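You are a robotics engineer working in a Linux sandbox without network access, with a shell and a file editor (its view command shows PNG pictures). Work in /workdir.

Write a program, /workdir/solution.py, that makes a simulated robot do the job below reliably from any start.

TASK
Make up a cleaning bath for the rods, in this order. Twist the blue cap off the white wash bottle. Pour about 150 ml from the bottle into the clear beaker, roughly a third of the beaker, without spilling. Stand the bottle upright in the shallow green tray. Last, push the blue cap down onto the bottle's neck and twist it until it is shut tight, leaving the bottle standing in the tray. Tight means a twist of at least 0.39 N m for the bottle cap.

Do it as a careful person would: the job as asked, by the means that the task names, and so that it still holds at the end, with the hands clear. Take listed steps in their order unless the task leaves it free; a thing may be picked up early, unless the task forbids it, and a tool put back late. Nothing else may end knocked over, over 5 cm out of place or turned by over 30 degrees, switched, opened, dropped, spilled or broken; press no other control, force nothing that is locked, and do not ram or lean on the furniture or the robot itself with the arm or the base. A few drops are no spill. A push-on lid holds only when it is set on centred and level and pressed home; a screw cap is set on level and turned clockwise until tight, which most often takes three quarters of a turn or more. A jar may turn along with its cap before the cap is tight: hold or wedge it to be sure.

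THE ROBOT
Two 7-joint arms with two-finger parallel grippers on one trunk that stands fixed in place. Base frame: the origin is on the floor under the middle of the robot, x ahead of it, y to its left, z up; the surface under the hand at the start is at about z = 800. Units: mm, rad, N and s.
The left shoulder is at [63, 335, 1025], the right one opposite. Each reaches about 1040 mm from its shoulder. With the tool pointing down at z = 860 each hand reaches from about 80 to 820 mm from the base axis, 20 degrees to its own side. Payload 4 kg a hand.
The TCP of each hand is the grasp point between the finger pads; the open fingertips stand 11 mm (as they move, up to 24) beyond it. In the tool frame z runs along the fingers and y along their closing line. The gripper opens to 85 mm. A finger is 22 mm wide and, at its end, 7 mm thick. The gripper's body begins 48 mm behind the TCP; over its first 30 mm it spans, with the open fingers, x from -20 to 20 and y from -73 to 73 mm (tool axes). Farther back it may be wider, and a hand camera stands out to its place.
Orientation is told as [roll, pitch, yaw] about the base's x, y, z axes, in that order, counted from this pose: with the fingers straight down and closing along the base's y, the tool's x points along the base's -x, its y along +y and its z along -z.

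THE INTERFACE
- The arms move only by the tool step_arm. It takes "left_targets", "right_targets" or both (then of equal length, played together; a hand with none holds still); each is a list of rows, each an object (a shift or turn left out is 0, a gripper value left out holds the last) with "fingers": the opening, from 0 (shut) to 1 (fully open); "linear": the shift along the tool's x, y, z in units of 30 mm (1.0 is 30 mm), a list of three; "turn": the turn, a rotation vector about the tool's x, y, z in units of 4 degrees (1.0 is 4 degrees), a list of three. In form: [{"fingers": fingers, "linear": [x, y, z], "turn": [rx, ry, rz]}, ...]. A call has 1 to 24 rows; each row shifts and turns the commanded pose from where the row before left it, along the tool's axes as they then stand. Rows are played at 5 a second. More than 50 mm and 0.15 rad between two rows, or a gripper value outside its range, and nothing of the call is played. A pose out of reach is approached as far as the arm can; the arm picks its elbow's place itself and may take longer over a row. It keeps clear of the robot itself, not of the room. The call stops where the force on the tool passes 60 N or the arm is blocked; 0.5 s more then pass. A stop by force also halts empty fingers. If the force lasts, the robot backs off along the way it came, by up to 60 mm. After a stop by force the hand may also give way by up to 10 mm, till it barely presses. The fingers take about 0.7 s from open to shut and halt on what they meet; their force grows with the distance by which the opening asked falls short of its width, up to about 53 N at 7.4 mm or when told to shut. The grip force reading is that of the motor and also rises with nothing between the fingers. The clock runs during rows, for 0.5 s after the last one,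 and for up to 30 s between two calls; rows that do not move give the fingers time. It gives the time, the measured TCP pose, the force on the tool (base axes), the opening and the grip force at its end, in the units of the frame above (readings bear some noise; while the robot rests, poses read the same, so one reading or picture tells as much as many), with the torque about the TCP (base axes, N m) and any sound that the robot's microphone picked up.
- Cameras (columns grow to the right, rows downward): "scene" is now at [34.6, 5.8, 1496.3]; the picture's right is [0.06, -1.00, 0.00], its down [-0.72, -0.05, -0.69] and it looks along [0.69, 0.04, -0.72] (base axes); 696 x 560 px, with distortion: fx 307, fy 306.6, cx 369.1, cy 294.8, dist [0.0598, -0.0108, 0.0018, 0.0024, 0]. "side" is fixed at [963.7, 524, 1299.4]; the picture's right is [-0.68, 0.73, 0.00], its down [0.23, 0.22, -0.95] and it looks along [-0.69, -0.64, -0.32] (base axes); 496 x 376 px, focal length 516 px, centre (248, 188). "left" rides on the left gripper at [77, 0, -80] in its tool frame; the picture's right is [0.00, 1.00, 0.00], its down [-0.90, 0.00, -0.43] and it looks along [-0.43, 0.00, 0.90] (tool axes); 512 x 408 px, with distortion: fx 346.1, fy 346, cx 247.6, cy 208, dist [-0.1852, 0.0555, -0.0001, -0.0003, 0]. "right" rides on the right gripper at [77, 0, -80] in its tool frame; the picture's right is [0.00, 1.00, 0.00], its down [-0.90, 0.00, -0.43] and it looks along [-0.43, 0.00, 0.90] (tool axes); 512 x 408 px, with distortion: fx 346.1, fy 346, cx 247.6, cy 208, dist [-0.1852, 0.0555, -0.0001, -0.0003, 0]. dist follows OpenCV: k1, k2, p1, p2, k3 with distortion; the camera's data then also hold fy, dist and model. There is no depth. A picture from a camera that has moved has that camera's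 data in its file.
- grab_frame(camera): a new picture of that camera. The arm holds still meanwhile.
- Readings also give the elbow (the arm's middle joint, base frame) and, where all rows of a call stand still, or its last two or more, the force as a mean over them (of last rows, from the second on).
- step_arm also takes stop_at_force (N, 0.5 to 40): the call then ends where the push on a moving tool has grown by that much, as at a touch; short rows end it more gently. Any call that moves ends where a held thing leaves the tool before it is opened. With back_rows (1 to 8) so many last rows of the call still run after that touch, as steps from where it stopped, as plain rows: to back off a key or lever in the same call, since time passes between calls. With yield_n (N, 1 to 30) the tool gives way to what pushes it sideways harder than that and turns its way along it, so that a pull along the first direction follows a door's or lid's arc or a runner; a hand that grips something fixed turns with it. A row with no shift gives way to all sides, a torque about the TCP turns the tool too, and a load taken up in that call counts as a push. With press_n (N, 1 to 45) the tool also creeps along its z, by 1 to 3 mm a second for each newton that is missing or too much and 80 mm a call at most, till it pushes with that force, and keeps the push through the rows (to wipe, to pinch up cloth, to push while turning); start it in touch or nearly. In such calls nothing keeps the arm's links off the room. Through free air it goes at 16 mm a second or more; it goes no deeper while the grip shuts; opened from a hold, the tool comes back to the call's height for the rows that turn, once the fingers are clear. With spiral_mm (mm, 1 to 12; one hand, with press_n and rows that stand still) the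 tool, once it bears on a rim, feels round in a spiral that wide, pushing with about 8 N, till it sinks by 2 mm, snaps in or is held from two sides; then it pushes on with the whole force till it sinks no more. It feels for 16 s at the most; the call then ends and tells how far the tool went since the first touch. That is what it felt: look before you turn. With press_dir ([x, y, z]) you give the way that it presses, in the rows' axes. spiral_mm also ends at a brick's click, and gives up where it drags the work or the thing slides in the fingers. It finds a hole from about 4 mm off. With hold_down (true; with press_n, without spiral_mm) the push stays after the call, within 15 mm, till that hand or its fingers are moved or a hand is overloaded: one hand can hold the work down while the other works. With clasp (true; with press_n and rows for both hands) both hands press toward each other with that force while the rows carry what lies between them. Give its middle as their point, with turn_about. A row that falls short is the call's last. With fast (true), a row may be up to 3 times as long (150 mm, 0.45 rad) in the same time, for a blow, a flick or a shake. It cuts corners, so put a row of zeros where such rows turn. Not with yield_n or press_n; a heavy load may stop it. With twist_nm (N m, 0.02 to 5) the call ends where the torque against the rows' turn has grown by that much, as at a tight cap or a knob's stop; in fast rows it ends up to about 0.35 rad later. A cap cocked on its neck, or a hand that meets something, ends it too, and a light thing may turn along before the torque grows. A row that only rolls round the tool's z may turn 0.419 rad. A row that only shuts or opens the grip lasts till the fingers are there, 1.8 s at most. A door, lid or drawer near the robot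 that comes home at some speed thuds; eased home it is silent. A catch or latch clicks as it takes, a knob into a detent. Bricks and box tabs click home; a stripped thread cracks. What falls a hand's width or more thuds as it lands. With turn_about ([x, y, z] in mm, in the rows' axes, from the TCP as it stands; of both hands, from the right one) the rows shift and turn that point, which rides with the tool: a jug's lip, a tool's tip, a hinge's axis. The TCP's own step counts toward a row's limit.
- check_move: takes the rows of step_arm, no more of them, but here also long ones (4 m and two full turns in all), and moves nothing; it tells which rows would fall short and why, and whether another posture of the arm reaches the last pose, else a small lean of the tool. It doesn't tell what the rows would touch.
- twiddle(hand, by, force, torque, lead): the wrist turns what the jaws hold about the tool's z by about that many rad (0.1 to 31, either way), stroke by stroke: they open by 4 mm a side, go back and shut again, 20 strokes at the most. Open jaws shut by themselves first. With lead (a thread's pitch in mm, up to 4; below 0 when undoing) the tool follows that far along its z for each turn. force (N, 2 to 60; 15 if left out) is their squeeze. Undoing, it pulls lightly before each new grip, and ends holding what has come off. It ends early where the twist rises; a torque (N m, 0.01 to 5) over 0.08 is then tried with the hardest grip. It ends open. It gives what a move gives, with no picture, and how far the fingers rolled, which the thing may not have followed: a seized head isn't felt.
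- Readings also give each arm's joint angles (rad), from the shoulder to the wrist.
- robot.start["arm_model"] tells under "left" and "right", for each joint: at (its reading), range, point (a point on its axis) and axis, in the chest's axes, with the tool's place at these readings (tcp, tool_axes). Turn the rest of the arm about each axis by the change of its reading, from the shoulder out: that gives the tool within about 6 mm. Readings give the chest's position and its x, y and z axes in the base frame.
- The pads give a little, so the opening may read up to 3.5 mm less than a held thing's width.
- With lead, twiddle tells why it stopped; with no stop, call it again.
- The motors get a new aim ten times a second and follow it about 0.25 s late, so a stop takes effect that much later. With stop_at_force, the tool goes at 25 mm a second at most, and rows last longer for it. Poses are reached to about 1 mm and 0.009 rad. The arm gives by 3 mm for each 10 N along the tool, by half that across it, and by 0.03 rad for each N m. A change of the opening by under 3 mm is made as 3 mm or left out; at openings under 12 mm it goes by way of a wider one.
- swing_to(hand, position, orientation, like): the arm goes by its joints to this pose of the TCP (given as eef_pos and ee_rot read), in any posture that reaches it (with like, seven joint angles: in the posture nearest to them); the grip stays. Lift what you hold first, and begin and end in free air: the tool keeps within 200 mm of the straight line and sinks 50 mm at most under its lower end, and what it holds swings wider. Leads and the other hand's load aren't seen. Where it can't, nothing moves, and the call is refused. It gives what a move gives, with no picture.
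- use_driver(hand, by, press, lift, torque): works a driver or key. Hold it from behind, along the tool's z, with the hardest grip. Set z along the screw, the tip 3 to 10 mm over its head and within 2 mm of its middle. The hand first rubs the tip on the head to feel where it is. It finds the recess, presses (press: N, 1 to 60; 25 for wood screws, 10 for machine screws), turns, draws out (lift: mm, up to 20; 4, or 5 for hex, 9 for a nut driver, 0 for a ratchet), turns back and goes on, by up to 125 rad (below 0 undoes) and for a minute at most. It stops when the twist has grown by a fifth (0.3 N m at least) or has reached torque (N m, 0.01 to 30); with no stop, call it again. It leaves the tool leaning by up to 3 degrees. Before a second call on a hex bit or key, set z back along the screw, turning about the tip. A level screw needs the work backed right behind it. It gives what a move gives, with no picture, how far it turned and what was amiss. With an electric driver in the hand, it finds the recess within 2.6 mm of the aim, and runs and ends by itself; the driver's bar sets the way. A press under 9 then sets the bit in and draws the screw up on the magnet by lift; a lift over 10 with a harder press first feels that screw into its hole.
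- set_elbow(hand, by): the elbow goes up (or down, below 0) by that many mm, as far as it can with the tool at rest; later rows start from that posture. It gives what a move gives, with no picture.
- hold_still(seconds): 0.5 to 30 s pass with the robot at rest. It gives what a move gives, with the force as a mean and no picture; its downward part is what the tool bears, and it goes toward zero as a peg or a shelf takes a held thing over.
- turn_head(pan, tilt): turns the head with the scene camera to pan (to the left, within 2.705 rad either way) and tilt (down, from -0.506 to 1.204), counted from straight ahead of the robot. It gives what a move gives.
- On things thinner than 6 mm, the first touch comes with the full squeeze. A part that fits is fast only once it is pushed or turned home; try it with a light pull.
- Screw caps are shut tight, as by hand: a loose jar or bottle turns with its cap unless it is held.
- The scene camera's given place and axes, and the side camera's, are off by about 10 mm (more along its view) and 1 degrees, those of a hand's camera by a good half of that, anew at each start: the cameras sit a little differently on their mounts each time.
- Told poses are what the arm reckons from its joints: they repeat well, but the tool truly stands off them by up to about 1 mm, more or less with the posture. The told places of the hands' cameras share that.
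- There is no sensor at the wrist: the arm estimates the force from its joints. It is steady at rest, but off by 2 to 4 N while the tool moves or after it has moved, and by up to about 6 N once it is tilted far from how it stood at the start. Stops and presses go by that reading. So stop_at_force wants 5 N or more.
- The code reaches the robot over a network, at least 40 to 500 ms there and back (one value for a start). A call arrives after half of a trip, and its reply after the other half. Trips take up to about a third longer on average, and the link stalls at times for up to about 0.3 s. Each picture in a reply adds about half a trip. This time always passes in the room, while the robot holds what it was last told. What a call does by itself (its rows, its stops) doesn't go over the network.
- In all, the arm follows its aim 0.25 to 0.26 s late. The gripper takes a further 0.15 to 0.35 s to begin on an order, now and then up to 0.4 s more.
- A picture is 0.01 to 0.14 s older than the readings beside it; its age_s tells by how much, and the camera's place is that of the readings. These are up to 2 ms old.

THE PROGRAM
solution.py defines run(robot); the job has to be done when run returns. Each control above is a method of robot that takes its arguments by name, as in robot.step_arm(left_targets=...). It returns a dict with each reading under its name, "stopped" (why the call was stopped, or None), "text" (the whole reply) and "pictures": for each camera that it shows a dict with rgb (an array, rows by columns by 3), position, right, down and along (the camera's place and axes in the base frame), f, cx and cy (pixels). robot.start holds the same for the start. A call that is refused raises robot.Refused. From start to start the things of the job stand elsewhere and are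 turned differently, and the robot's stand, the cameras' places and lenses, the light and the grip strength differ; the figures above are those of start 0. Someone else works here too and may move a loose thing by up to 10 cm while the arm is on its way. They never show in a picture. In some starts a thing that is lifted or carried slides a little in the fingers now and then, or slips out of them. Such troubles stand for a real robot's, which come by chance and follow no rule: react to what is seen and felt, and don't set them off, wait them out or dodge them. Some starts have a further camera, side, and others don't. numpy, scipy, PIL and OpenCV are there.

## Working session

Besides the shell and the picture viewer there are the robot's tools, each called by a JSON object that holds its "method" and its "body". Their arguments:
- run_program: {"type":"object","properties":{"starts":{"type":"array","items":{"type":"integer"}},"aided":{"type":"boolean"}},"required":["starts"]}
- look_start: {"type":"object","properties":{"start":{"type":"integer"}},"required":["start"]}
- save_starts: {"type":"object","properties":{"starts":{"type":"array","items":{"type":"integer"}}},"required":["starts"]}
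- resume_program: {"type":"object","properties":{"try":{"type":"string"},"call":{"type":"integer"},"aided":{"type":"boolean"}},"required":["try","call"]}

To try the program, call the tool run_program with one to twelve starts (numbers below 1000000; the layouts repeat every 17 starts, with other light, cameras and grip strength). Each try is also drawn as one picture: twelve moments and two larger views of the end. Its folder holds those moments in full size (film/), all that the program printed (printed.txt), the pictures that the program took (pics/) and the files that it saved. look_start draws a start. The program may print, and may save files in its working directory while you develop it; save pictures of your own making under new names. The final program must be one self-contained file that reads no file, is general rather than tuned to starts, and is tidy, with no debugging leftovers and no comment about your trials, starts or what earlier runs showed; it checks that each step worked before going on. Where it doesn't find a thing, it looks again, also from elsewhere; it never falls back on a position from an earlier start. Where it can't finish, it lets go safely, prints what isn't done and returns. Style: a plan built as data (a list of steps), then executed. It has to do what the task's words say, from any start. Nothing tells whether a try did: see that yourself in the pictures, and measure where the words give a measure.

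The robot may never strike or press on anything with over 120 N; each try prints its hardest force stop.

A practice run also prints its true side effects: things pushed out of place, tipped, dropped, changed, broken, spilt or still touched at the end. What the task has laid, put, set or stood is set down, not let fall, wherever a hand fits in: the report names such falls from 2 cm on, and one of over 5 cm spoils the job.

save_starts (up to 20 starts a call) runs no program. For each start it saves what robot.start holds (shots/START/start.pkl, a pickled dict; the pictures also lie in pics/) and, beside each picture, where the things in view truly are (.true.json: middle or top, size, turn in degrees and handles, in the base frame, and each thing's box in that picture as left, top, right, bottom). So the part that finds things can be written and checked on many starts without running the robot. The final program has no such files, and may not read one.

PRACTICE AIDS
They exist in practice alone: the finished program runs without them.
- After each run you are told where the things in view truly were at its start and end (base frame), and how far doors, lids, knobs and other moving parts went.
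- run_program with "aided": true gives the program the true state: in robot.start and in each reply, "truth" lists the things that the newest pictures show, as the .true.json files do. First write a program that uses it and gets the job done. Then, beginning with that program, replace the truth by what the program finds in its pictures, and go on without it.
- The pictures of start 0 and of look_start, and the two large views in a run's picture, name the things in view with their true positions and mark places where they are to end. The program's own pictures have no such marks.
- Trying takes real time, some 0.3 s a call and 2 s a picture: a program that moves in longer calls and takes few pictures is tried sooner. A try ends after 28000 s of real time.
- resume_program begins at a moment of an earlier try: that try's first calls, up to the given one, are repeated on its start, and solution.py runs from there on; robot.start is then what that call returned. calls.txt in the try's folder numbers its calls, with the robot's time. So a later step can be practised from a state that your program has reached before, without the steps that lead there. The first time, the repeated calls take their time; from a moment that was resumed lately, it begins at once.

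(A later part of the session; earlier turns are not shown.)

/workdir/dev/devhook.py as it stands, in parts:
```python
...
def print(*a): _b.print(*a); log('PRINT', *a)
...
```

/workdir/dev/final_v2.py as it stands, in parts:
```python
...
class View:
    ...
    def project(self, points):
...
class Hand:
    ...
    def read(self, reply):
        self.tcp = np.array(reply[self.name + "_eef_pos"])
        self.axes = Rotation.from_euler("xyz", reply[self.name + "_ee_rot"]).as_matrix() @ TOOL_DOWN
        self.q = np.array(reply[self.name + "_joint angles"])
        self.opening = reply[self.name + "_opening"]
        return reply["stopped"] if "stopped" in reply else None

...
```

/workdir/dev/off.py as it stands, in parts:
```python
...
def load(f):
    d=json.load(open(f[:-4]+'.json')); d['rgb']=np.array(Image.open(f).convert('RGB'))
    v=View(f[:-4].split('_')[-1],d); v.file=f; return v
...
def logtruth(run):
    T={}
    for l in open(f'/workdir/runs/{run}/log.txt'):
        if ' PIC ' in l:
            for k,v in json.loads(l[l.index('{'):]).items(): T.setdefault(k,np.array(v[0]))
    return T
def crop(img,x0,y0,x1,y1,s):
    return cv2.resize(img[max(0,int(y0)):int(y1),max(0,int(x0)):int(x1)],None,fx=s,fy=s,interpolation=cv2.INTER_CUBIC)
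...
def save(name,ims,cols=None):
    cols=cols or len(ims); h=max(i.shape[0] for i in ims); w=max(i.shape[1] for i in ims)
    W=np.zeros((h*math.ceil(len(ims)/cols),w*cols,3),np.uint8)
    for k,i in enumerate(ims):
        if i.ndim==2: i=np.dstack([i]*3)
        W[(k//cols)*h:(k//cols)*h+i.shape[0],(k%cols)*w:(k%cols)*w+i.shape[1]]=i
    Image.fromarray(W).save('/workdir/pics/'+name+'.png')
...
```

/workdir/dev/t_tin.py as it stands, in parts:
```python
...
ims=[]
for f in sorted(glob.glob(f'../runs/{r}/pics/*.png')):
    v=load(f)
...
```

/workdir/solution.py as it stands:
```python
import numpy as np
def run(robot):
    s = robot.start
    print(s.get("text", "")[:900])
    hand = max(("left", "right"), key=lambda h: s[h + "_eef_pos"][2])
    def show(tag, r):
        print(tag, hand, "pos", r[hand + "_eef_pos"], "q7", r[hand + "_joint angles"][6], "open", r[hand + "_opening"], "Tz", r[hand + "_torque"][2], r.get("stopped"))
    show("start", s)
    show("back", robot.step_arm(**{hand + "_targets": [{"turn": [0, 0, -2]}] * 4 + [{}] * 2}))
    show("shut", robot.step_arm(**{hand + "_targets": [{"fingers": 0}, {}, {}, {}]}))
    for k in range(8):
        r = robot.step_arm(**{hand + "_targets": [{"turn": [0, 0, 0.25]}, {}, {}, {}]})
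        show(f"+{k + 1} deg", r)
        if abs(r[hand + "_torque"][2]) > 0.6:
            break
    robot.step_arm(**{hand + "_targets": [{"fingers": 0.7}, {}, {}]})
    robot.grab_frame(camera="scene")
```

{"method": "resume_program", "body": {"try": "032_start340030", "call": 172}}

```text
start 340030: the program ran to its end; ended at 331 s after 8 calls; force stops 0; side effects: wash bottle is still touched; picture: runs/033_start340030/film.png
truly, at the start (base frame, mm): tool wash bottle middle [571.0, -189.0, 894.0], turned -16.0 degrees; cleaning beaker middle [670.0, 70.0, 855.0], turned 24.0 degrees; green rod tray top [406.0, -41.0, 804.0], turned 100.0 degrees; bottle cap middle [571.0, -189.0, 983.0], turned -16.0 degrees; carbide rod blank middle [335.0, -376.0, 894.0], turned 180.0 degrees; oil felt tin middle [312.0, 180.0, 808.0], turned 180.0 degrees; carbide rod blank middle [419.0, -376.0, 894.0], turned 180.0 degrees; carbide rod blank middle [335.0, -418.0, 894.0], turned -110.0 degrees; green rod tray middle [406.0, -41.0, 808.0], turned 100.0 degrees; carbide rod blank middle [335.0, -460.0, 894.0], turned -40.0 degrees; felt oiling block middle [322.0, 300.0, 812.0], turned -165.0 degrees; aluminium rod pallet middle [382.0, -418.0, 833.0], turned 180.0 degrees; ruby tipped master pin middle [275.0, -450.0, 852.0], turned 180.0 degrees
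truly, at the end (base frame, mm): tool wash bottle middle [407.0, -40.0, 903.0], turned -30.0 degrees; cleaning beaker middle [670.0, 70.0, 855.0], turned 24.0 degrees; green rod tray top [406.0, -41.0, 804.0], turned 100.0 degrees; bottle cap middle [407.0, -40.0, 993.0], turned -161.0 degrees; green rod tray middle [406.0, -41.0, 808.0], turned 100.0 degrees; oil felt tin middle [312.0, 180.0, 808.0], turned 180.0 degrees; carbide rod blank middle [419.0, -376.0, 894.0], turned 180.0 degrees; carbide rod blank middle [335.0, -376.0, 894.0], turned 180.0 degrees; steel setting block middle [682.0, -232.0, 811.0], turned 180.0 degrees; felt oiling block middle [322.0, 300.0, 812.0], turned -165.0 degrees; aluminium rod pallet middle [382.0, -418.0, 833.0], turned 180.0 degrees; carbide rod blank middle [335.0, -418.0, 894.0], turned -110.0 degrees; carbide rod blank middle [335.0, -460.0, 894.0], turned -40.0 degrees; ruby tipped master pin middle [275.0, -450.0, 852.0], turned 180.0 degrees; master pin stand middle [275.0, -450.0, 820.0], turned 180.0 degrees; bench brush middle [517.0, 397.0, 822.0], turned -160.0 degrees
truly, parts that move: station power selector turns from 0 (shut) to 60 (open) degrees: 60 at the start, 60 to 60 on the way, 60 at the end; demag button slides from 0 (shut) to 4 (open) mm: -0 at the start, -0 to -0 on the way, -0 at the end; demagnetiser lid turns from 0 (shut) to 105 (open) degrees: -0 at the start, -0 to -0 on the way, -0 at the end; reset button slides from 0 (shut) to 4 (open) mm: -0 at the start, -0 to -0 on the way, -0 at the end; stop button slides from 0 (shut) to 4 (open) mm: -0 at the start, -0 to -0 on the way, -0 at the end; blow button slides from 0 (shut) to 4 (open) mm: -0 at the start, -0 to -0 on the way, -0 at the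 end
time_s: 319.3
left_eef_pos: [406.0, -42.0, 903.6]
left_ee_rot: [-0.002, -1.138, -1.829]
left_contact_force: [0.7, 2.3, -2.8]
left_mean force: [0.38, 2.14, -2.67]
left_torque: [-0.37, 0.4, 0.05]
left_opening: 71.0
left_finger_force: 60.5
left_joint angles: [-0.339, 1.059, -0.925, 1.897, 2.414, -0.569, 2.232]
left_elbow: [401.1, 458.0, 1235.0]
right_eef_pos: [405.7, -39.8, 1004.0]
right_ee_rot: [0.0, 0.002, 0.586]
right_contact_force: [1.6, -0.9, -0.3]
right_mean force: [1.98, -1.14, -0.42]
right_torque: [0.04, 0.11, -0.13]
right_opening: 55.0
right_finger_force: 0.0
right_joint angles: [1.126, 0.412, 0.634, 1.543, -0.25, 1.271, -3.014]
right_elbow: [140.1, -176.9, 1409.3]
chest position: [-0.1, 0.0, 1024.8]
chest axes: [[1.0, 0.0, 0.0], [0.0, 1.0, 0.0], [0.0, 0.0, 1.0]]
head pan, tilt: [-0.002, 0.85]
fingers rolled: 1.257
strokes: 3
stopped: the twist at the wrist rose to the torque asked
start right pos [405.7, -39.8, 1004.0] q7 -3.014 open 55.0 Tz -0.13 the twist at the wrist rose to the torque asked for
back right pos [405.9, -40.1, 1004.5] q7 -2.512 open 55.0 Tz -0.1 None
shut right pos [405.9, -40.3, 1004.8] q7 -2.512 open 37.1 Tz -0.14 None
+1 deg right pos [405.9, -40.2, 1004.8] q7 -2.522 open 37.1 Tz 0.17 None
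+2 deg right pos [405.7, -40.2, 1004.8] q7 -2.531 open 37.1 Tz 0.39 None
+3 deg right pos [405.4, -40.1, 1004.8] q7 -2.541 open 37.1 Tz 0.6 None
+4 deg right pos [405.4, -40.2, 1004.7] q7 -2.555 open 37.1 Tz 0.64 None
```

```bash
cd /workdir; cp dev/final_v2.py solution.py; grep -H "NOTE twiddled" runs/0{26,27,28,29,30}_*/log.txt | sed 's/runs\///; s/\/log.txt//; s/the twist at the wrist rose to the torque asked for/TORQUE/' | awk '{printf "%s(L%d) %s %.2f; ", $1, (substr($1,10)+0)%17, $(NF-1), $NF}'; echo
cd dev; cat > t_cap.py <<'E'
exec(open('off.py').read())
note=lambda *a:None
ims=[]
for r,p in (('032_start340030',(407,-40)),('032_start340048',(324,-80)),('032_start340066',(368,-204))):
    files=[x for x in sorted(glob.glob(f'../runs/{r}/pics/*.png')) if '/000_' not in x]
    for f in files[-5:]:
        v=load(f)
        c=v.project(np.array([*p,988.])); k=300/np.linalg.norm(np.array([*p,988.])-v.origin)
        if v.camera=='scene' or not(45*k<c[0]<512-45*k and 45*k<c[1]<408-45*k): continue
        im=crop(v.rgb,c[0]-45*k,c[1]-45*k,c[0]+45*k,c[1]+45*k,4/k)[::-1,::-1].copy()
        cv2.putText(im,r[9:]+' '+os.path.basename(f)[:-4],(2,18),0,0.6,(255,255,0),2); ims.append(im)
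save('m',ims,3)
E
python3 t_cap.py
```

```text
026_start123457:(L3) TORQUE 4.38; 026_start262144:(L4) TORQUE 4.38; 026_start40404:(L12) TORQUE 4.41; 026_start46:(L12) TORQUE 4.39; 026_start5555:(L13) TORQUE 4.40; 026_start777001:(L16) TORQUE 4.92; 026_start911223:(L6) TORQUE 4.38; 029_start10203:(L3) TORQUE 4.38; 029_start13604:(L4) TORQUE 4.64; 029_start17005:(L5) TORQUE 4.41; 029_start20406:(L6) TORQUE 4.38; 029_start23807:(L7) TORQUE 4.38; 029_start27208:(L8) TORQUE 6.61; 029_start30609:(L9) TORQUE 4.39; 029_start3401:(L1) TORQUE 4.37; 029_start34010:(L10) TORQUE 4.24; 029_start50:(L16) TORQUE 4.41; 029_start6802:(L2) TORQUE 4.35; 029_start777001:(L16) TORQUE 4.37; 030_start37411:(L11) TORQUE 4.25; 030_start40812:(L12) TORQUE 4.41; 030_start44213:(L13) TORQUE 4.39; 030_start47614:(L14) TORQUE 4.39; 030_start51015:(L15) TORQUE 4.38; 030_start57800:(L0) TORQUE 4.31; 030_start612005:(L5) TORQUE 4.38; 030_start680007:(L7) TORQUE 4.38; 030_start748011:(L11) TORQUE 4.31; 030_start816003:(L3) TORQUE 4.38; 030_start884012:(L12) TORQUE 4.85; 030_start952014:(L14) TORQUE 4.24; 
grep: runs/028_*/log.txt: No such file or directory
```

View /workdir/pics/m.png

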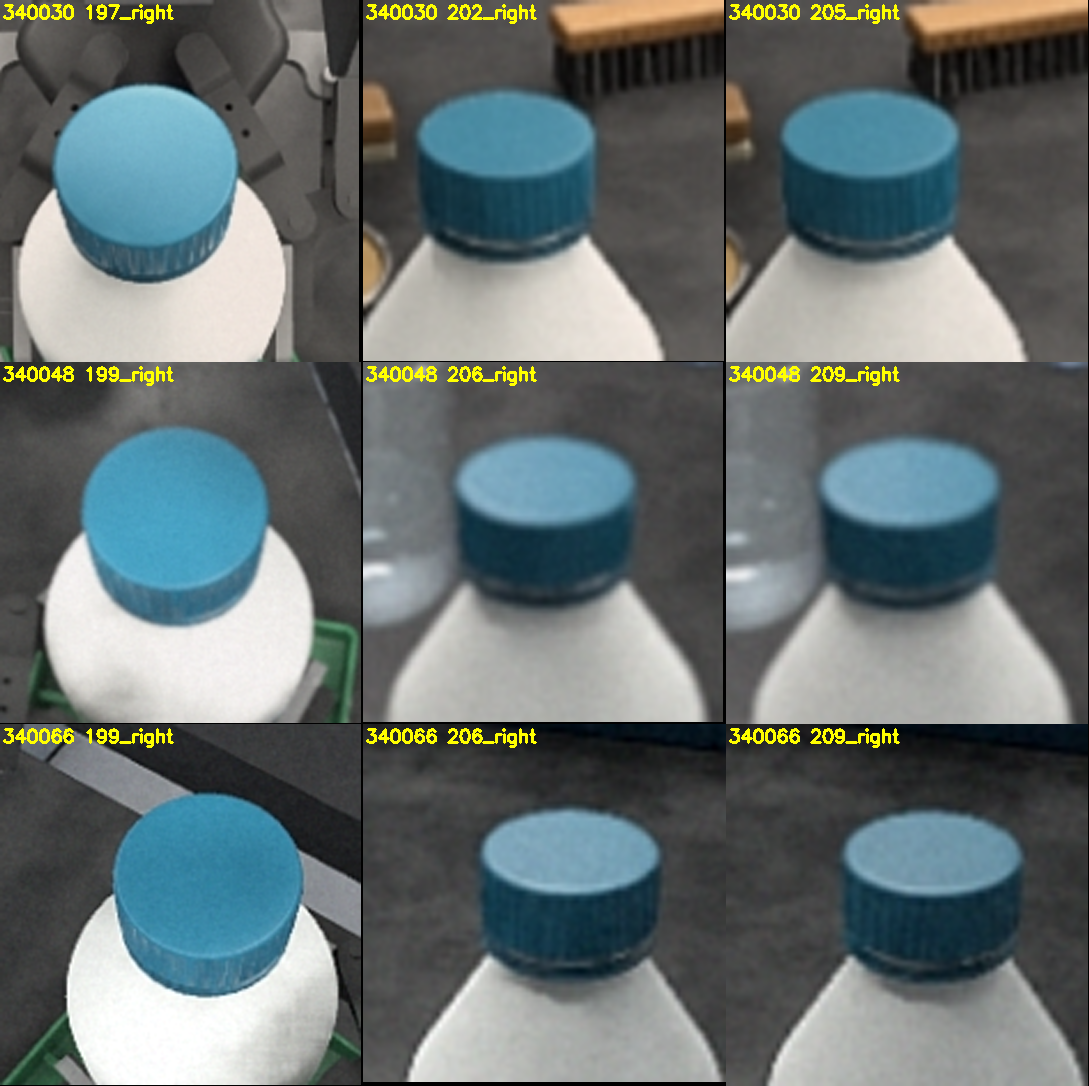

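```bash
cd /workdir; cmp solution.py dev/final_v2.py && echo same; python3 -c "
S=[510000,629001,731002,238003,85004,442005,986007,782008,119009,901010,561012,653  *17*10+13]
print([(s,s%17) for s in S])"
```

```text
same
[(510000, 0), (629001, 1), (731002, 2), (238003, 3), (85004, 4), (442005, 5), (986007, 7), (782008, 8), (119009, 9), (901010, 10), (561012, 12), (111023, 13)]
```

{"method": "run_program", "body": {"starts": [510000,629001,731002,238003,85004,442005,986007,782008,119009,901010,561012,111023], "aided": false}}

```text
start 510000: the program ran to its end; ended at 379 s after 196 calls; force stops 0; side effects: none; picture: runs/034_start510000/film.png
truly, at the start (base frame, mm): tool wash bottle middle [663.0, 4.0, 894.0], turned 134.0 degrees; cleaning beaker middle [425.0, 145.0, 855.0], turned -22.0 degrees; green rod tray top [423.0, -112.0, 804.0], turned -90.0 degrees; felt oiling block middle [326.0, 300.0, 812.0], turned -165.0 degrees; oil felt tin middle [316.0, 180.0, 808.0], turned 180.0 degrees; bottle cap middle [663.0, 4.0, 983.0], turned 134.0 degrees; bench brush middle [517.0, 397.0, 822.0], turned -160.0 degrees; carbide rod blank middle [335.0, -376.0, 894.0], turned 180.0 degrees; carbide rod blank middle [419.0, -376.0, 894.0], turned 180.0 degrees; green rod tray middle [423.0, -112.0, 808.0], turned -90.0 degrees; rubber stamp middle [300.0, 450.0, 839.0], turned -100.0 degrees; carbide rod blank middle [335.0, -418.0, 894.0], turned -110.0 degrees; carbide rod blank middle [335.0, -460.0, 894.0], turned -40.0 degrees
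truly, at the end (base frame, mm): tool wash bottle middle [426.0, -115.0, 903.0], turned 104.0 degrees; cleaning beaker middle [425.0, 145.0, 855.0], turned -22.0 degrees; green rod tray top [423.0, -112.0, 804.0], turned -90.0 degrees; bottle cap middle [426.0, -115.0, 992.0], turned -75.0 degrees; carbide rod blank middle [335.0, -376.0, 894.0], turned 180.0 degrees; carbide rod blank middle [419.0, -376.0, 894.0], turned 180.0 degrees; carbide rod blank middle [335.0, -418.0, 894.0], turned -110.0 degrees; carbide rod blank middle [335.0, -460.0, 894.0], turned -40.0 degrees; green rod tray middle [423.0, -112.0, 808.0], turned -90.0 degrees; aluminium rod pallet middle [382.0, -418.0, 833.0], turned 180.0 degrees; ruby tipped master pin middle [275.0, -450.0, 852.0], turned 180.0 degrees; master pin stand middle [275.0, -450.0, 820.0], turned 180.0 degrees; oil felt tin middle [316.0, 180.0, 808.0], turned 180.0 degrees; steel setting block middle [682.0, -232.0, 811.0], turned 180.0 degrees
truly, parts that move: station power selector turns from 0 (shut) to 60 (open) degrees: 60 at the start, 60 to 60 on the way, 60 at the end; station emergency stop slides from 0 (shut) to 6 (open) mm: 0 at the start, 0 to 0 on the way, 0 at the end; demagnetiser lid turns from 0 (shut) to 105 (open) degrees: -0 at the start, -0 to -0 on the way, -0 at the end; reset button slides from 0 (shut) to 4 (open) mm: -0 at the start, -0 to -0 on the way, -0 at the end; demag button slides from 0 (shut) to 4 (open) mm: -0 at the start, -0 to -0 on the way, -0 at the end; stop button slides from 0 (shut) to 4 (open) mm: -0 at the start, -0 to -0 on the way, -0 at the end; blow button slides from 0 (shut) to 4 (open) mm: -0 at the start, -0 to -0 on the way, -0 at the end
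Done, with about 161 ml in the beaker.

start 629001: the program ran to its end; ended at 400 s after 212 calls; force stops 0; side effects: none; picture: runs/034_start629001/film.png
truly, at the start (base frame, mm): tool wash bottle middle [681.0, -38.0, 894.0], turned 34.0 degrees; cleaning beaker middle [756.0, 189.0, 855.0], turned 93.0 degrees; green rod tray top [529.0, 67.0, 804.0], turned 44.0 degrees; oil felt tin middle [330.0, 258.0, 808.0], turned 180.0 degrees; carbide rod blank middle [385.0, -376.0, 894.0], turned 180.0 degrees; felt oiling block middle [340.0, 378.0, 812.0], turned -165.0 degrees; carbide rod blank middle [469.0, -377.0, 894.0], turned 180.0 degrees; green rod tray middle [529.0, 67.0, 808.0], turned 44.0 degrees; bench brush middle [567.0, 397.0, 822.0], turned -160.0 degrees; carbide rod blank middle [385.0, -418.0, 894.0], turned -110.0 degrees; bottle cap middle [681.0, -38.0, 983.0], turned 34.0 degrees; rubber stamp middle [350.0, 450.0, 839.0], turned -100.0 degrees; carbide rod blank middle [385.0, -460.0, 894.0], turned -40.0 degrees
truly, at the end (base frame, mm): tool wash bottle middle [528.0, 72.0, 903.0], turned 45.0 degrees; cleaning beaker middle [756.0, 189.0, 855.0], turned 93.0 degrees; green rod tray top [529.0, 67.0, 804.0], turned 44.0 degrees; bottle cap middle [528.0, 72.0, 992.0], turned 20.0 degrees; green rod tray middle [529.0, 67.0, 808.0], turned 44.0 degrees; oil felt tin middle [330.0, 258.0, 808.0], turned 180.0 degrees; bench brush middle [567.0, 397.0, 822.0], turned -160.0 degrees; felt oiling block middle [340.0, 378.0, 812.0], turned -165.0 degrees; rubber stamp middle [350.0, 450.0, 839.0], turned -100.0 degrees; steel setting block middle [732.0, -232.0, 811.0], turned 180.0 degrees; carbide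 rod blank middle [469.0, -377.0, 894.0], turned 180.0 degrees; station power selector middle [888.0, 150.0, 895.0], turned to 60.0 degrees (shut 0.0, open 60.0)
truly, parts that move: station power selector turns from 0 (shut) to 60 (open) degrees: 60 at the start, 60 to 60 on the way, 60 at the end; demagnetiser lid turns from 0 (shut) to 105 (open) degrees: -0 at the start, -0 to -0 on the way, -0 at the end; ink pad lid turns from 0 (shut) to 180 (open) degrees: 180 at the start, 180 to 180 on the way, 180 at the end; reset button slides from 0 (shut) to 4 (open) mm: -0 at the start, -0 to -0 on the way, -0 at the end; demag button slides from 0 (shut) to 4 (open) mm: -0 at the start, -0 to -0 on the way, -0 at the end; stop button slides from 0 (shut) to 4 (open) mm: -0 at the start, -0 to -0 on the way, -0 at the end; blow button slides from 0 (shut) to 4 (open) mm: -0 at the start, -0 to -0 on the way, -0 at the end; station emergency stop slides from 0 (shut) to 6 (open) mm: 0 at the start, 0 to 0 on the way, 0 at the end
Setback in 'pour 150 ml into the beaker': the bottle has slid in the fingers
Done, with about 157 ml in the beaker.

start 731002: the program ran to its end; ended at 387 s after 197 calls; force stops 0; side effects: none; picture: runs/034_start731002/film.png
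truly, at the start (base frame, mm): tool wash bottle middle [641.0, -10.0, 894.0], turned -81.0 degrees; cleaning beaker middle [487.0, 89.0, 855.0], turned 111.0 degrees; green rod tray top [287.0, -102.0, 804.0], turned -79.0 degrees; carbide rod blank middle [335.0, -376.0, 894.0], turned 180.0 degrees; carbide rod blank middle [419.0, -376.0, 894.0], turned 180.0 degrees; green rod tray middle [287.0, -102.0, 808.0], turned -79.0 degrees; bottle cap middle [641.0, -10.0, 983.0], turned -81.0 degrees; carbide rod blank middle [335.0, -418.0, 894.0], turned -110.0 degrees; felt oiling block middle [290.0, 202.0, 812.0], turned -165.0 degrees; carbide rod blank middle [335.0, -460.0, 894.0], turned -40.0 degrees; oil felt tin middle [280.0, 82.0, 808.0], turned 180.0 degrees; aluminium rod pallet middle [382.0, -418.0, 833.0], turned 180.0 degrees; ruby tipped master pin middle [275.0, -450.0, 852.0], turned 180.0 degrees
truly, at the end (base frame, mm): tool wash bottle middle [283.0, -96.0, 903.0], turned -39.0 degrees; cleaning beaker middle [487.0, 89.0, 855.0], turned 111.0 degrees; green rod tray top [287.0, -102.0, 804.0], turned -79.0 degrees; bottle cap middle [283.0, -96.0, 992.0], turned 11.0 degrees; carbide rod blank middle [335.0, -376.0, 894.0], turned 180.0 degrees; green rod tray middle [287.0, -102.0, 808.0], turned -79.0 degrees; carbide rod blank middle [419.0, -376.0, 894.0], turned 180.0 degrees; carbide rod blank middle [335.0, -418.0, 894.0], turned -110.0 degrees; carbide rod blank middle [335.0, -460.0, 894.0], turned -40.0 degrees; aluminium rod pallet middle [382.0, -418.0, 833.0], turned 180.0 degrees; oil felt tin middle [280.0, 82.0, 808.0], turned 180.0 degrees; ruby tipped master pin middle [275.0, -450.0, 852.0], turned 180.0 degrees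; master pin stand middle [275.0, -450.0, 820.0], turned 180.0 degrees
truly, parts that move: station power selector turns from 0 (shut) to 60 (open) degrees: 60 at the start, 60 to 60 on the way, 60 at the end; demag button slides from 0 (shut) to 4 (open) mm: -0 at the start, -0 to -0 on the way, -0 at the end; ink pad lid turns from 0 (shut) to 180 (open) degrees: 180 at the start, 180 to 180 on the way, 180 at the end; demagnetiser lid turns from 0 (shut) to 105 (open) degrees: -0 at the start, -0 to -0 on the way, -0 at the end; reset button slides from 0 (shut) to 4 (open) mm: -0 at the start, -0 to -0 on the way, -0 at the end; stop button slides from 0 (shut) to 4 (open) mm: -0 at the start, -0 to -0 on the way, -0 at the end; blow button slides from 0 (shut) to 4 (open) mm: -0 at the start, -0 to -0 on the way, -0 at the end; station emergency stop slides from 0 (shut) to 6 (open) mm: 0 at the start, 0 to 0 on the way, 0 at the end
Done, with about 160 ml in the beaker.

start 238003: the program ran to its end; ended at 357 s after 201 calls; force stops 0; side effects: none; picture: runs/034_start238003/film.png
truly, at the start (base frame, mm): tool wash bottle middle [788.0, -75.0, 894.0], turned -36.0 degrees; cleaning beaker middle [656.0, 110.0, 855.0], turned -143.0 degrees; green rod tray top [562.0, -111.0, 804.0], turned 113.0 degrees; oil felt tin middle [376.0, 180.0, 808.0], turned -180.0 degrees; felt oiling block middle [386.0, 300.0, 812.0], turned -165.0 degrees; carbide rod blank middle [385.0, -376.0, 894.0], turned -180.0 degrees; bench brush middle [567.0, 397.0, 822.0], turned -160.0 degrees; carbide rod blank middle [385.0, -418.0, 894.0], turned -110.0 degrees; carbide rod blank middle [469.0, -376.0, 894.0], turned -180.0 degrees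; rubber stamp middle [350.0, 450.0, 839.0], turned -100.0 degrees; carbide rod blank middle [385.0, -460.0, 894.0], turned -40.0 degrees; aluminium rod pallet middle [432.0, -418.0, 833.0], turned -180.0 degrees; ruby tipped master pin middle [325.0, -450.0, 852.0], turned -180.0 degrees
truly, at the end (base frame, mm): tool wash bottle middle [561.0, -112.0, 903.0], turned -32.0 degrees; cleaning beaker middle [656.0, 110.0, 855.0], turned -143.0 degrees; green rod tray top [563.0, -111.0, 804.0], turned 113.0 degrees; bottle cap middle [561.0, -112.0, 992.0], turned 43.0 degrees; green rod tray middle [563.0, -111.0, 808.0], turned 113.0 degrees; carbide rod blank middle [385.0, -376.0, 894.0], turned -180.0 degrees; carbide rod blank middle [385.0, -418.0, 894.0], turned -110.0 degrees; carbide rod blank middle [385.0, -460.0, 894.0], turned -40.0 degrees; carbide rod blank middle [469.0, -376.0, 894.0], turned -180.0 degrees; ruby tipped master pin middle [325.0, -450.0, 852.0], turned -180.0 degrees; aluminium rod pallet middle [432.0, -418.0, 833.0], turned -180.0 degrees; steel setting block middle [732.0, -232.0, 811.0], turned -180.0 degrees; master pin stand middle [325.0, -450.0, 820.0], turned -180.0 degrees; oil felt tin middle [376.0, 180.0, 808.0], turned -180.0 degrees; machine hatch door middle [340.0, -745.0, 1366.0], slid to 0.0 (shut 0.0, open 370.0)
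truly, parts that move: station power selector turns from 0 (shut) to 60 (open) degrees: 60 at the start, 60 to 60 on the way, 60 at the end; demagnetiser lid turns from 0 (shut) to 105 (open) degrees: -0 at the start, -0 to -0 on the way, -0 at the end; station emergency stop slides from 0 (shut) to 6 (open) mm: 0 at the start, 0 to 0 on the way, 0 at the end; reset button slides from 0 (shut) to 4 (open) mm: -0 at the start, -0 to -0 on the way, -0 at the end; demag button slides from 0 (shut) to 4 (open) mm: -0 at the start, -0 to -0 on the way, -0 at the end; stop button slides from 0 (shut) to 4 (open) mm: -0 at the start, -0 to -0 on the way, -0 at the end; blow button slides from 0 (shut) to 4 (open) mm: -0 at the start, -0 to -0 on the way, -0 at the end; ink pad lid turns from 0 (shut) to 180 (open) degrees: 180 at the start, 180 to 180 on the way, 180 at the end
Done, with about 158 ml in the beaker.

start 85004: the program ran to its end; ended at 389 s after 223 calls; force stops 0; side effects: none; picture: runs/034_start85004/film.png
truly, at the start (base frame, mm): tool wash bottle middle [648.0, -81.0, 894.0], turned 159.0 degrees; cleaning beaker middle [546.0, 144.0, 855.0], turned -66.0 degrees; green rod tray top [298.0, -152.0, 804.0], turned -157.0 degrees; bottle cap middle [648.0, -81.0, 983.0], turned 159.0 degrees; felt oiling block middle [290.0, 145.0, 812.0], turned -165.0 degrees; oil felt tin middle [280.0, 25.0, 808.0], turned 180.0 degrees; carbide rod blank middle [335.0, -376.0, 894.0], turned 180.0 degrees; carbide rod blank middle [419.0, -376.0, 894.0], turned 180.0 degrees; green rod tray middle [298.0, -152.0, 808.0], turned -157.0 degrees; carbide rod blank middle [335.0, -418.0, 894.0], turned -110.0 degrees; bench brush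 middle [517.0, 397.0, 822.0], turned -160.0 degrees; carbide rod blank middle [335.0, -460.0, 894.0], turned -40.0 degrees; aluminium rod pallet middle [382.0, -418.0, 833.0], turned 180.0 degrees
truly, at the end (base frame, mm): tool wash bottle middle [300.0, -152.0, 903.0], turned -149.0 degrees; cleaning beaker middle [546.0, 144.0, 855.0], turned -66.0 degrees; green rod tray top [298.0, -153.0, 804.0], turned -157.0 degrees; bottle cap middle [300.0, -152.0, 992.0], turned -124.0 degrees; carbide rod blank middle [335.0, -376.0, 894.0], turned 180.0 degrees; carbide rod blank middle [419.0, -376.0, 894.0], turned 180.0 degrees; carbide rod blank middle [335.0, -418.0, 894.0], turned -110.0 degrees; green rod tray middle [298.0, -153.0, 808.0], turned -157.0 degrees; carbide rod blank middle [335.0, -460.0, 894.0], turned -40.0 degrees; aluminium rod pallet middle [382.0, -418.0, 833.0], turned 180.0 degrees; ruby tipped master pin middle [275.0, -450.0, 852.0], turned 180.0 degrees; oil felt tin middle [280.0, 25.0, 808.0], turned 180.0 degrees; master pin stand middle [275.0, -450.0, 820.0], turned 180.0 degrees; felt oiling block middle [290.0, 145.0, 812.0], turned -165.0 degrees; steel setting block middle [682.0, -232.0, 811.0], turned 180.0 degrees
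truly, parts that move: reset button slides from 0 (shut) to 4 (open) mm: -0 at the start, -0 to -0 on the way, -0 at the end; station power selector turns from 0 (shut) to 60 (open) degrees: 60 at the start, 60 to 60 on the way, 60 at the end; demag button slides from 0 (shut) to 4 (open) mm: -0 at the start, -0 to -0 on the way, -0 at the end; ink pad lid turns from 0 (shut) to 180 (open) degrees: 180 at the start, 180 to 180 on the way, 180 at the end; demagnetiser lid turns from 0 (shut) to 105 (open) degrees: -0 at the start, -0 to -0 on the way, -0 at the end; stop button slides from 0 (shut) to 4 (open) mm: -0 at the start, -0 to -0 on the way, -0 at the end; blow button slides from 0 (shut) to 4 (open) mm: -0 at the start, -0 to -0 on the way, -0 at the end; station emergency stop slides from 0 (shut) to 6 (open) mm: 0 at the start, 0 to 0 on the way, 0 at the end
Setback in 'stand the bottle in the tray': the bottle has slid in the fingers
Done, with about 153 ml in the beaker.

start 442005: the program ran to its end; ended at 365 s after 182 calls; force stops 0; side effects: none; picture: runs/034_start442005/film.png
truly, at the start (base frame, mm): tool wash bottle middle [526.0, -188.0, 894.0], turned 95.0 degrees; cleaning beaker middle [585.0, 73.0, 855.0], turned 16.0 degrees; green rod tray top [392.0, -172.0, 804.0], turned -109.0 degrees; bottle cap middle [526.0, -188.0, 983.0], turned 95.0 degrees; carbide rod blank middle [335.0, -376.0, 894.0], turned 180.0 degrees; carbide rod blank middle [419.0, -376.0, 894.0], turned 180.0 degrees; carbide rod blank middle [335.0, -418.0, 894.0], turned -110.0 degrees; carbide rod blank middle [335.0, -460.0, 894.0], turned -40.0 degrees; aluminium rod pallet middle [382.0, -418.0, 833.0], turned 180.0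 degrees; ruby tipped master pin middle [275.0, -450.0, 852.0], turned 180.0 degrees; felt oiling block middle [290.0, 128.0, 812.0], turned -165.0 degrees; oil felt tin middle [280.0, 8.0, 808.0], turned 180.0 degrees; green rod tray middle [392.0, -172.0, 808.0], turned -109.0 degrees; master pin stand middle [275.0, -450.0, 820.0], turned 180.0 degrees
truly, at the end (base frame, mm): tool wash bottle middle [392.0, -173.0, 903.0], turned 76.0 degrees; cleaning beaker middle [585.0, 73.0, 855.0], turned 16.0 degrees; green rod tray top [392.0, -172.0, 804.0], turned -109.0 degrees; bottle cap middle [392.0, -173.0, 992.0], turned -100.0 degrees; carbide rod blank middle [335.0, -376.0, 894.0], turned 180.0 degrees; carbide rod blank middle [335.0, -418.0, 894.0], turned -110.0 degrees; carbide rod blank middle [419.0, -376.0, 894.0], turned 180.0 degrees; carbide rod blank middle [335.0, -460.0, 894.0], turned -40.0 degrees; aluminium rod pallet middle [382.0, -418.0, 833.0], turned 180.0 degrees; green rod tray middle [392.0, -172.0, 808.0], turned -109.0 degrees; ruby tipped master pin middle [275.0, -450.0, 852.0], turned 180.0 degrees; master pin stand middle [275.0, -450.0, 820.0], turned 180.0 degrees; oil felt tin middle [280.0, 8.0, 808.0], turned 180.0 degrees; felt oiling block middle [290.0, 128.0, 812.0], turned -165.0 degrees; steel setting block middle [682.0, -232.0, 811.0], turned 180.0 degrees
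truly, parts that move: station power selector turns from 0 (shut) to 60 (open) degrees: 60 at the start, 60 to 60 on the way, 60 at the end; demag button slides from 0 (shut) to 4 (open) mm: -0 at the start, -0 to -0 on the way, -0 at the end; demagnetiser lid turns from 0 (shut) to 105 (open) degrees: -0 at the start, -0 to -0 on the way, -0 at the end; reset button slides from 0 (shut) to 4 (open) mm: -0 at the start, -0 to -0 on the way, -0 at the end; machine hatch door slides from 0 (shut) to 370 (open) mm: 0 at the start, 0 to 0 on the way, 0 at the end
Done, with about 156 ml in the beaker.

start 986007: the program ran to its end; ended at 337 s after 198 calls; force stops 0; side effects: none; picture: runs/034_start986007/film.png
truly, at the start (base frame, mm): tool wash bottle middle [559.0, -232.0, 894.0], turned 133.0 degrees; cleaning beaker middle [594.0, -85.0, 855.0], turned -115.0 degrees; green rod tray top [376.0, -158.0, 804.0], turned -175.0 degrees; bottle cap middle [559.0, -232.0, 983.0], turned 133.0 degrees; carbide rod blank middle [385.0, -426.0, 894.0], turned 180.0 degrees; carbide rod blank middle [385.0, -468.0, 894.0], turned -110.0 degrees; felt oiling block middle [340.0, 98.0, 812.0], turned -165.0 degrees; oil felt tin middle [330.0, -22.0, 808.0], turned 180.0 degrees; carbide rod blank middle [469.0, -427.0, 894.0], turned 180.0 degrees; carbide rod blank middle [385.0, -510.0, 894.0], turned -40.0 degrees; green rod tray middle [376.0, -158.0, 808.0], turned -175.0 degrees; ruby tipped master pin middle [325.0, -500.0, 852.0], turned 180.0 degrees; aluminium rod pallet middle [432.0, -469.0, 833.0], turned 180.0 degrees; master pin stand middle [325.0, -500.0, 820.0], turned 180.0 degrees
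truly, at the end (base frame, mm): tool wash bottle middle [376.0, -158.0, 903.0], turned 166.0 degrees; cleaning beaker middle [594.0, -85.0, 855.0], turned -115.0 degrees; green rod tray top [376.0, -158.0, 804.0], turned -175.0 degrees; bottle cap middle [376.0, -158.0, 992.0], turned 77.0 degrees; carbide rod blank middle [385.0, -426.0, 894.0], turned 180.0 degrees; carbide rod blank middle [469.0, -427.0, 894.0], turned 180.0 degrees; green rod tray middle [376.0, -158.0, 808.0], turned -175.0 degrees; carbide rod blank middle [385.0, -468.0, 894.0], turned -110.0 degrees; carbide rod blank middle [385.0, -510.0, 894.0], turned -40.0 degrees; aluminium rod pallet middle [432.0, -469.0, 833.0], turned 180.0 degrees; oil felt tin middle [330.0, -22.0, 808.0], turned 180.0 degrees; ruby tipped master pin middle [325.0, -500.0, 852.0], turned 180.0 degrees; master pin stand middle [325.0, -500.0, 820.0], turned 180.0 degrees; felt oiling block middle [340.0, 98.0, 812.0], turned -165.0 degrees; steel setting block middle [732.0, -282.0, 811.0], turned 180.0 degrees
truly, parts that move: station power selector turns from 0 (shut) to 60 (open) degrees: 60 at the start, 60 to 60 on the way, 60 at the end; ink pad lid turns from 0 (shut) to 180 (open) degrees: 180 at the start, 180 to 180 on the way, 180 at the end; demagnetiser lid turns from 0 (shut) to 105 (open) degrees: -0 at the start, -0 to -0 on the way, -0 at the end
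Done, with about 158 ml in the beaker.

start 782008: the program ran to its end; ended at 373 s after 184 calls; force stops 0; side effects: none; picture: runs/034_start782008/film.png
truly, at the start (base frame, mm): tool wash bottle middle [475.0, 4.0, 894.0], turned -8.0 degrees; cleaning beaker middle [644.0, 136.0, 855.0], turned -61.0 degrees; green rod tray top [468.0, 153.0, 804.0], turned 93.0 degrees; bottle cap middle [475.0, 4.0, 983.0], turned -8.0 degrees; carbide rod blank middle [419.0, -326.0, 894.0], turned 180.0 degrees; carbide rod blank middle [335.0, -326.0, 894.0], turned 180.0 degrees; carbide rod blank middle [335.0, -368.0, 894.0], turned -110.0 degrees; green rod tray middle [468.0, 153.0, 808.0], turned 93.0 degrees; oil felt tin middle [280.0, 299.0, 808.0], turned 180.0 degrees; steel setting block middle [682.0, -182.0, 811.0], turned 180.0 degrees; aluminium rod pallet middle [382.0, -368.0, 833.0], turned 180.0 degrees; carbide rod blank middle [335.0, -410.0, 894.0], turned -40.0 degrees; bench brush middle [517.0, 447.0, 822.0], turned -160.0 degrees; felt oiling block middle [290.0, 419.0, 812.0], turned -165.0 degrees; rubber stamp middle [300.0, 500.0, 839.0], turned -100.0 degrees; ruby tipped master pin middle [275.0, -400.0, 852.0], turned 180.0 degrees
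truly, at the end (base frame, mm): tool wash bottle middle [467.0, 153.0, 903.0], turned 16.0 degrees; cleaning beaker middle [644.0, 136.0, 855.0], turned -61.0 degrees; green rod tray top [468.0, 153.0, 804.0], turned 93.0 degrees; bottle cap middle [467.0, 153.0, 992.0], turned -37.0 degrees; green rod tray middle [468.0, 153.0, 808.0], turned 93.0 degrees; station power selector middle [838.0, 200.0, 895.0], turned to 60.0 degrees (shut 0.0, open 60.0); bench brush middle [517.0, 447.0, 822.0], turned -160.0 degrees; oil felt tin middle [280.0, 299.0, 808.0], turned 180.0 degrees; steel setting block middle [682.0, -182.0, 811.0], turned 180.0 degrees; felt oiling block middle [290.0, 419.0, 812.0], turned -165.0 degrees
truly, parts that move: station power selector turns from 0 (shut) to 60 (open) degrees: 60 at the start, 60 to 60 on the way, 60 at the end; demag button slides from 0 (shut) to 4 (open) mm: -0 at the start, -0 to -0 on the way, -0 at the end; reset button slides from 0 (shut) to 4 (open) mm: -0 at the start, -0 to -0 on the way, -0 at the end; ink pad lid turns from 0 (shut) to 180 (open) degrees: 180 at the start, 180 to 180 on the way, 180 at the end; stop button slides from 0 (shut) to 4 (open) mm: -0 at the start, -0 to -0 on the way, -0 at the end; blow button slides from 0 (shut) to 4 (open) mm: -0 at the start, -0 to -0 on the way, -0 at the end; demagnetiser lid turns from 0 (shut) to 105 (open) degrees: -0 at the start, -0 to -0 on the way, -0 at the end
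Done, with about 149 ml in the beaker.

start 119009: the program ran to its end; ended at 434 s after 183 calls; force stops 0; side effects: none; picture: runs/034_start119009/film.png
truly, at the start (base frame, mm): tool wash bottle middle [546.0, 66.0, 894.0], turned -145.0 degrees; cleaning beaker middle [655.0, 184.0, 855.0], turned -105.0 degrees; green rod tray top [294.0, 73.0, 804.0], turned -147.0 degrees; bottle cap middle [546.0, 66.0, 983.0], turned -145.0 degrees; green rod tray middle [294.0, 73.0, 808.0], turned -147.0 degrees; carbide rod blank middle [335.0, -376.0, 894.0], turned 180.0 degrees; carbide rod blank middle [419.0, -376.0, 894.0], turned 180.0 degrees; oil felt tin middle [280.0, 239.0, 808.0], turned 180.0 degrees
truly, at the end (base frame, mm): tool wash bottle middle [293.0, 73.0, 903.0], turned -109.0 degrees; cleaning beaker middle [655.0, 184.0, 855.0], turned -105.0 degrees; green rod tray top [294.0, 73.0, 804.0], turned -147.0 degrees; bottle cap middle [293.0, 73.0, 992.0], turned -60.0 degrees; green rod tray middle [294.0, 73.0, 808.0], turned -147.0 degrees; oil felt tin middle [280.0, 239.0, 808.0], turned 180.0 degrees; felt oiling block middle [290.0, 359.0, 812.0], turned -165.0 degrees; carbide rod blank middle [335.0, -376.0, 894.0], turned 180.0 degrees
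truly, parts that move: station power selector turns from 0 (shut) to 60 (open) degrees: 60 at the start, 60 to 60 on the way, 60 at the end; demag button slides from 0 (shut) to 4 (open) mm: -0 at the start, -0 to -0 on the way, -0 at the end; ink pad lid turns from 0 (shut) to 180 (open) degrees: 180 at the start, 180 to 180 on the way, 180 at the end; reset button slides from 0 (shut) to 4 (open) mm: -0 at the start, -0 to -0 on the way, -0 at the end; demagnetiser lid turns from 0 (shut) to 105 (open) degrees: -0 at the start, -0 to -0 on the way, -0 at the end; stop button slides from 0 (shut) to 4 (open) mm: -0 at the start, -0 to -0 on the way, -0 at the end; blow button slides from 0 (shut) to 4 (open) mm: -0 at the start, -0 to -0 on the way, -0 at the end
Done, with about 168 ml in the beaker.

start 901010: the program ran to its end; ended at 325 s after 182 calls; force stops 0; side effects: none; picture: runs/034_start901010/film.png
truly, at the start (base frame, mm): tool wash bottle middle [572.0, -85.0, 894.0], turned -139.0 degrees; cleaning beaker middle [309.0, 6.0, 855.0], turned 93.0 degrees; green rod tray top [369.0, -181.0, 804.0], turned 64.0 degrees; bottle cap middle [572.0, -85.0, 983.0], turned -139.0 degrees; carbide rod blank middle [419.0, -376.0, 894.0], turned 180.0 degrees; carbide rod blank middle [335.0, -376.0, 894.0], turned 180.0 degrees; carbide rod blank middle [335.0, -418.0, 894.0], turned -110.0 degrees; green rod tray middle [369.0, -181.0, 808.0], turned 64.0 degrees; carbide rod blank middle [335.0, -460.0, 894.0], turned -40.0 degrees; aluminium rod pallet middle [382.0, -418.0, 833.0], turned 180.0 degrees; oil felt tin middle [280.0, 131.0, 808.0], turned 180.0 degrees; ruby tipped master pin middle [275.0, -450.0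, 852.0], turned 180.0 degrees; felt oiling block middle [290.0, 251.0, 812.0], turned -165.0 degrees; master pin stand middle [275.0, -450.0, 820.0], turned 180.0 degrees; steel setting block middle [682.0, -232.0, 811.0], turned 180.0 degrees
truly, at the end (base frame, mm): tool wash bottle middle [369.0, -183.0, 903.0], turned -166.0 degrees; cleaning beaker middle [309.0, 6.0, 855.0], turned 93.0 degrees; green rod tray top [369.0, -181.0, 804.0], turned 64.0 degrees; bottle cap middle [369.0, -183.0, 992.0], turned -93.0 degrees; green rod tray middle [369.0, -181.0, 808.0], turned 64.0 degrees; carbide rod blank middle [335.0, -376.0, 894.0], turned 180.0 degrees; carbide rod blank middle [419.0, -376.0, 894.0], turned 180.0 degrees; carbide rod blank middle [335.0, -418.0, 894.0], turned -110.0 degrees; carbide rod blank middle [335.0, -460.0, 894.0], turned -40.0 degrees; aluminium rod pallet middle [382.0, -418.0, 833.0], turned 180.0 degrees; ruby tipped master pin middle [275.0, -450.0, 852.0], turned 180.0 degrees; oil felt tin middle [280.0, 131.0, 808.0], turned 180.0 degrees; master pin stand middle [275.0, -450.0, 820.0], turned 180.0 degrees; steel setting block middle [682.0, -232.0, 811.0], turned 180.0 degrees
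truly, parts that move: station power selector turns from 0 (shut) to 60 (open) degrees: 60 at the start, 60 to 60 on the way, 60 at the end; demag button slides from 0 (shut) to 4 (open) mm: -0 at the start, -0 to -0 on the way, -0 at the end; reset button slides from 0 (shut) to 4 (open) mm: -0 at the start, -0 to -0 on the way, -0 at the end; demagnetiser lid turns from 0 (shut) to 105 (open) degrees: -0 at the start, -0 to -0 on the way, -0 at the end
Done, with about 155 ml in the beaker.

start 561012: the program ran to its end; ended at 438 s after 183 calls; force stops 0; side effects: none; picture: runs/034_start561012/film.png
truly, at the start (base frame, mm): tool wash bottle middle [629.0, -154.0, 894.0], turned 175.0 degrees; cleaning beaker middle [685.0, 138.0, 855.0], turned -93.0 degrees; green rod tray top [342.0, -149.0, 804.0], turned -172.0 degrees; carbide rod blank middle [385.0, -376.0, 894.0], turned -180.0 degrees; carbide rod blank middle [469.0, -376.0, 894.0], turned -180.0 degrees; carbide rod blank middle [385.0, -418.0, 894.0], turned -110.0 degrees; carbide rod blank middle [385.0, -460.0, 894.0], turned -40.0 degrees; bottle cap middle [629.0, -154.0, 983.0], turned 175.0 degrees; aluminium rod pallet middle [432.0, -418.0, 833.0], turned -180.0 degrees; ruby tipped master pin middle [325.0, -450.0, 852.0], turned -180.0 degrees; green rod tray middle [342.0, -149.0, 808.0], turned -172.0 degrees; master pin stand middle [325.0, -450.0, 820.0], turned -180.0 degrees; oil felt tin middle [330.0, 75.0, 808.0], turned -180.0 degrees; felt oiling block middle [340.0, 195.0, 812.0], turned -165.0 degrees
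truly, at the end (base frame, mm): tool wash bottle middle [344.0, -152.0, 903.0], turned 146.0 degrees; cleaning beaker middle [685.0, 138.0, 855.0], turned -93.0 degrees; green rod tray top [342.0, -149.0, 804.0], turned -172.0 degrees; bottle cap middle [344.0, -152.0, 992.0], turned 179.0 degrees; green rod tray middle [342.0, -149.0, 808.0], turned -172.0 degrees; carbide rod blank middle [385.0, -376.0, 894.0], turned -180.0 degrees; oil felt tin middle [330.0, 75.0, 808.0], turned -180.0 degrees; carbide rod blank middle [385.0, -418.0, 894.0], turned -110.0 degrees; carbide rod blank middle [469.0, -376.0, 894.0], turned -180.0 degrees; carbide rod blank middle [385.0, -460.0, 894.0], turned -40.0 degrees; ruby tipped master pin middle [325.0, -450.0, 852.0], turned -180.0 degrees; aluminium rod pallet middle [432.0, -418.0, 833.0], turned -180.0 degrees; felt oiling block middle [340.0, 195.0, 812.0], turned -165.0 degrees; master pin stand middle [325.0, -450.0, 820.0], turned -180.0 degrees
truly, parts that move: station power selector turns from 0 (shut) to 60 (open) degrees: 60 at the start, 60 to 60 on the way, 60 at the end; ink pad lid turns from 0 (shut) to 180 (open) degrees: 180 at the start, 180 to 180 on the way, 180 at the end; demagnetiser lid turns from 0 (shut) to 105 (open) degrees: -0 at the start, -0 to -0 on the way, -0 at the end; reset button slides from 0 (shut) to 4 (open) mm: -0 at the start, -0 to -0 on the way, -0 at the end; demag button slides from 0 (shut) to 4 (open) mm: -0 at the start, -0 to -0 on the way, -0 at the end; blow button slides from 0 (shut) to 4 (open) mm: -0 at the start, -0 to -0 on the way, -0 at the end; stop button slides from 0 (shut) to 4 (open) mm: -0 at the start, -0 to -0 on the way, -0 at the end
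Done, with about 156 ml in the beaker.

start 111023: the program ran to its end; ended at 421 s after 182 calls; force stops 0; side effects: none; picture: runs/034_start111023/film.png
truly, at the start (base frame, mm): tool wash bottle middle [571.0, -189.0, 894.0], turned -16.0 degrees; cleaning beaker middle [670.0, 70.0, 855.0], turned 24.0 degrees; green rod tray top [406.0, -41.0, 804.0], turned 100.0 degrees; bottle cap middle [571.0, -189.0, 983.0], turned -16.0 degrees; carbide rod blank middle [419.0, -376.0, 894.0], turned 180.0 degrees; carbide rod blank middle [335.0, -376.0, 894.0], turned 180.0 degrees; carbide rod blank middle [335.0, -418.0, 894.0], turned -110.0 degrees; carbide rod blank middle [335.0, -460.0, 894.0], turned -40.0 degrees; aluminium rod pallet middle [382.0, -418.0, 833.0], turned 180.0 degrees; ruby tipped master pin middle [275.0, -450.0, 852.0], turned 180.0 degrees; green rod tray middle [406.0, -41.0, 808.0], turned 100.0 degrees; master pin stand middle [275.0, -450.0, 820.0], turned 180.0 degrees; oil felt tin middle [312.0, 180.0, 808.0], turned 180.0 degrees; steel setting block middle [682.0, -232.0, 811.0], turned 180.0 degrees; felt oiling block middle [322.0, 300.0, 812.0], turned -165.0 degrees
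truly, at the end (base frame, mm): tool wash bottle middle [405.0, -40.0, 903.0], turned -30.0 degrees; cleaning beaker middle [670.0, 70.0, 855.0], turned 24.0 degrees; green rod tray top [406.0, -41.0, 804.0], turned 100.0 degrees; bottle cap middle [405.0, -40.0, 993.0], turned -147.0 degrees; carbide rod blank middle [419.0, -376.0, 894.0], turned 180.0 degrees; carbide rod blank middle [335.0, -376.0, 894.0], turned 180.0 degrees; green rod tray middle [406.0, -41.0, 808.0], turned 100.0 degrees; carbide rod blank middle [335.0, -418.0, 894.0], turned -110.0 degrees; carbide rod blank middle [335.0, -460.0, 894.0], turned -40.0 degrees; aluminium rod pallet middle [382.0, -418.0, 833.0], turned 180.0 degrees; oil felt tin middle [312.0, 180.0, 808.0], turned 180.0 degrees; ruby tipped master pin middle [275.0, -450.0, 852.0], turned 180.0 degrees; master pin stand middle [275.0, -450.0, 820.0], turned 180.0 degrees; felt oiling block middle [322.0, 300.0, 812.0], turned -165.0 degrees; steel setting block middle [682.0, -232.0, 811.0], turned 180.0 degrees
truly, parts that move: station power selector turns from 0 (shut) to 60 (open) degrees: 60 at the start, 60 to 60 on the way, 60 at the end; demag button slides from 0 (shut) to 4 (open) mm: -0 at the start, -0 to -0 on the way, -0 at the end; demagnetiser lid turns from 0 (shut) to 105 (open) degrees: -0 at the start, -0 to -0 on the way, -0 at the end; reset button slides from 0 (shut) to 4 (open) mm: -0 at the start, -0 to -0 on the way, -0 at the end; station emergency stop slides from 0 (shut) to 6 (open) mm: 0 at the start, 0 to 0 on the way, 0 at the end; stop button slides from 0 (shut) to 4 (open) mm: -0 at the start, -0 to -0 on the way, -0 at the end; blow button slides from 0 (shut) to 4 (open) mm: -0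 at the start, -0 to -0 on the way, -0 at the end
Done, with about 162 ml in the beaker.
```

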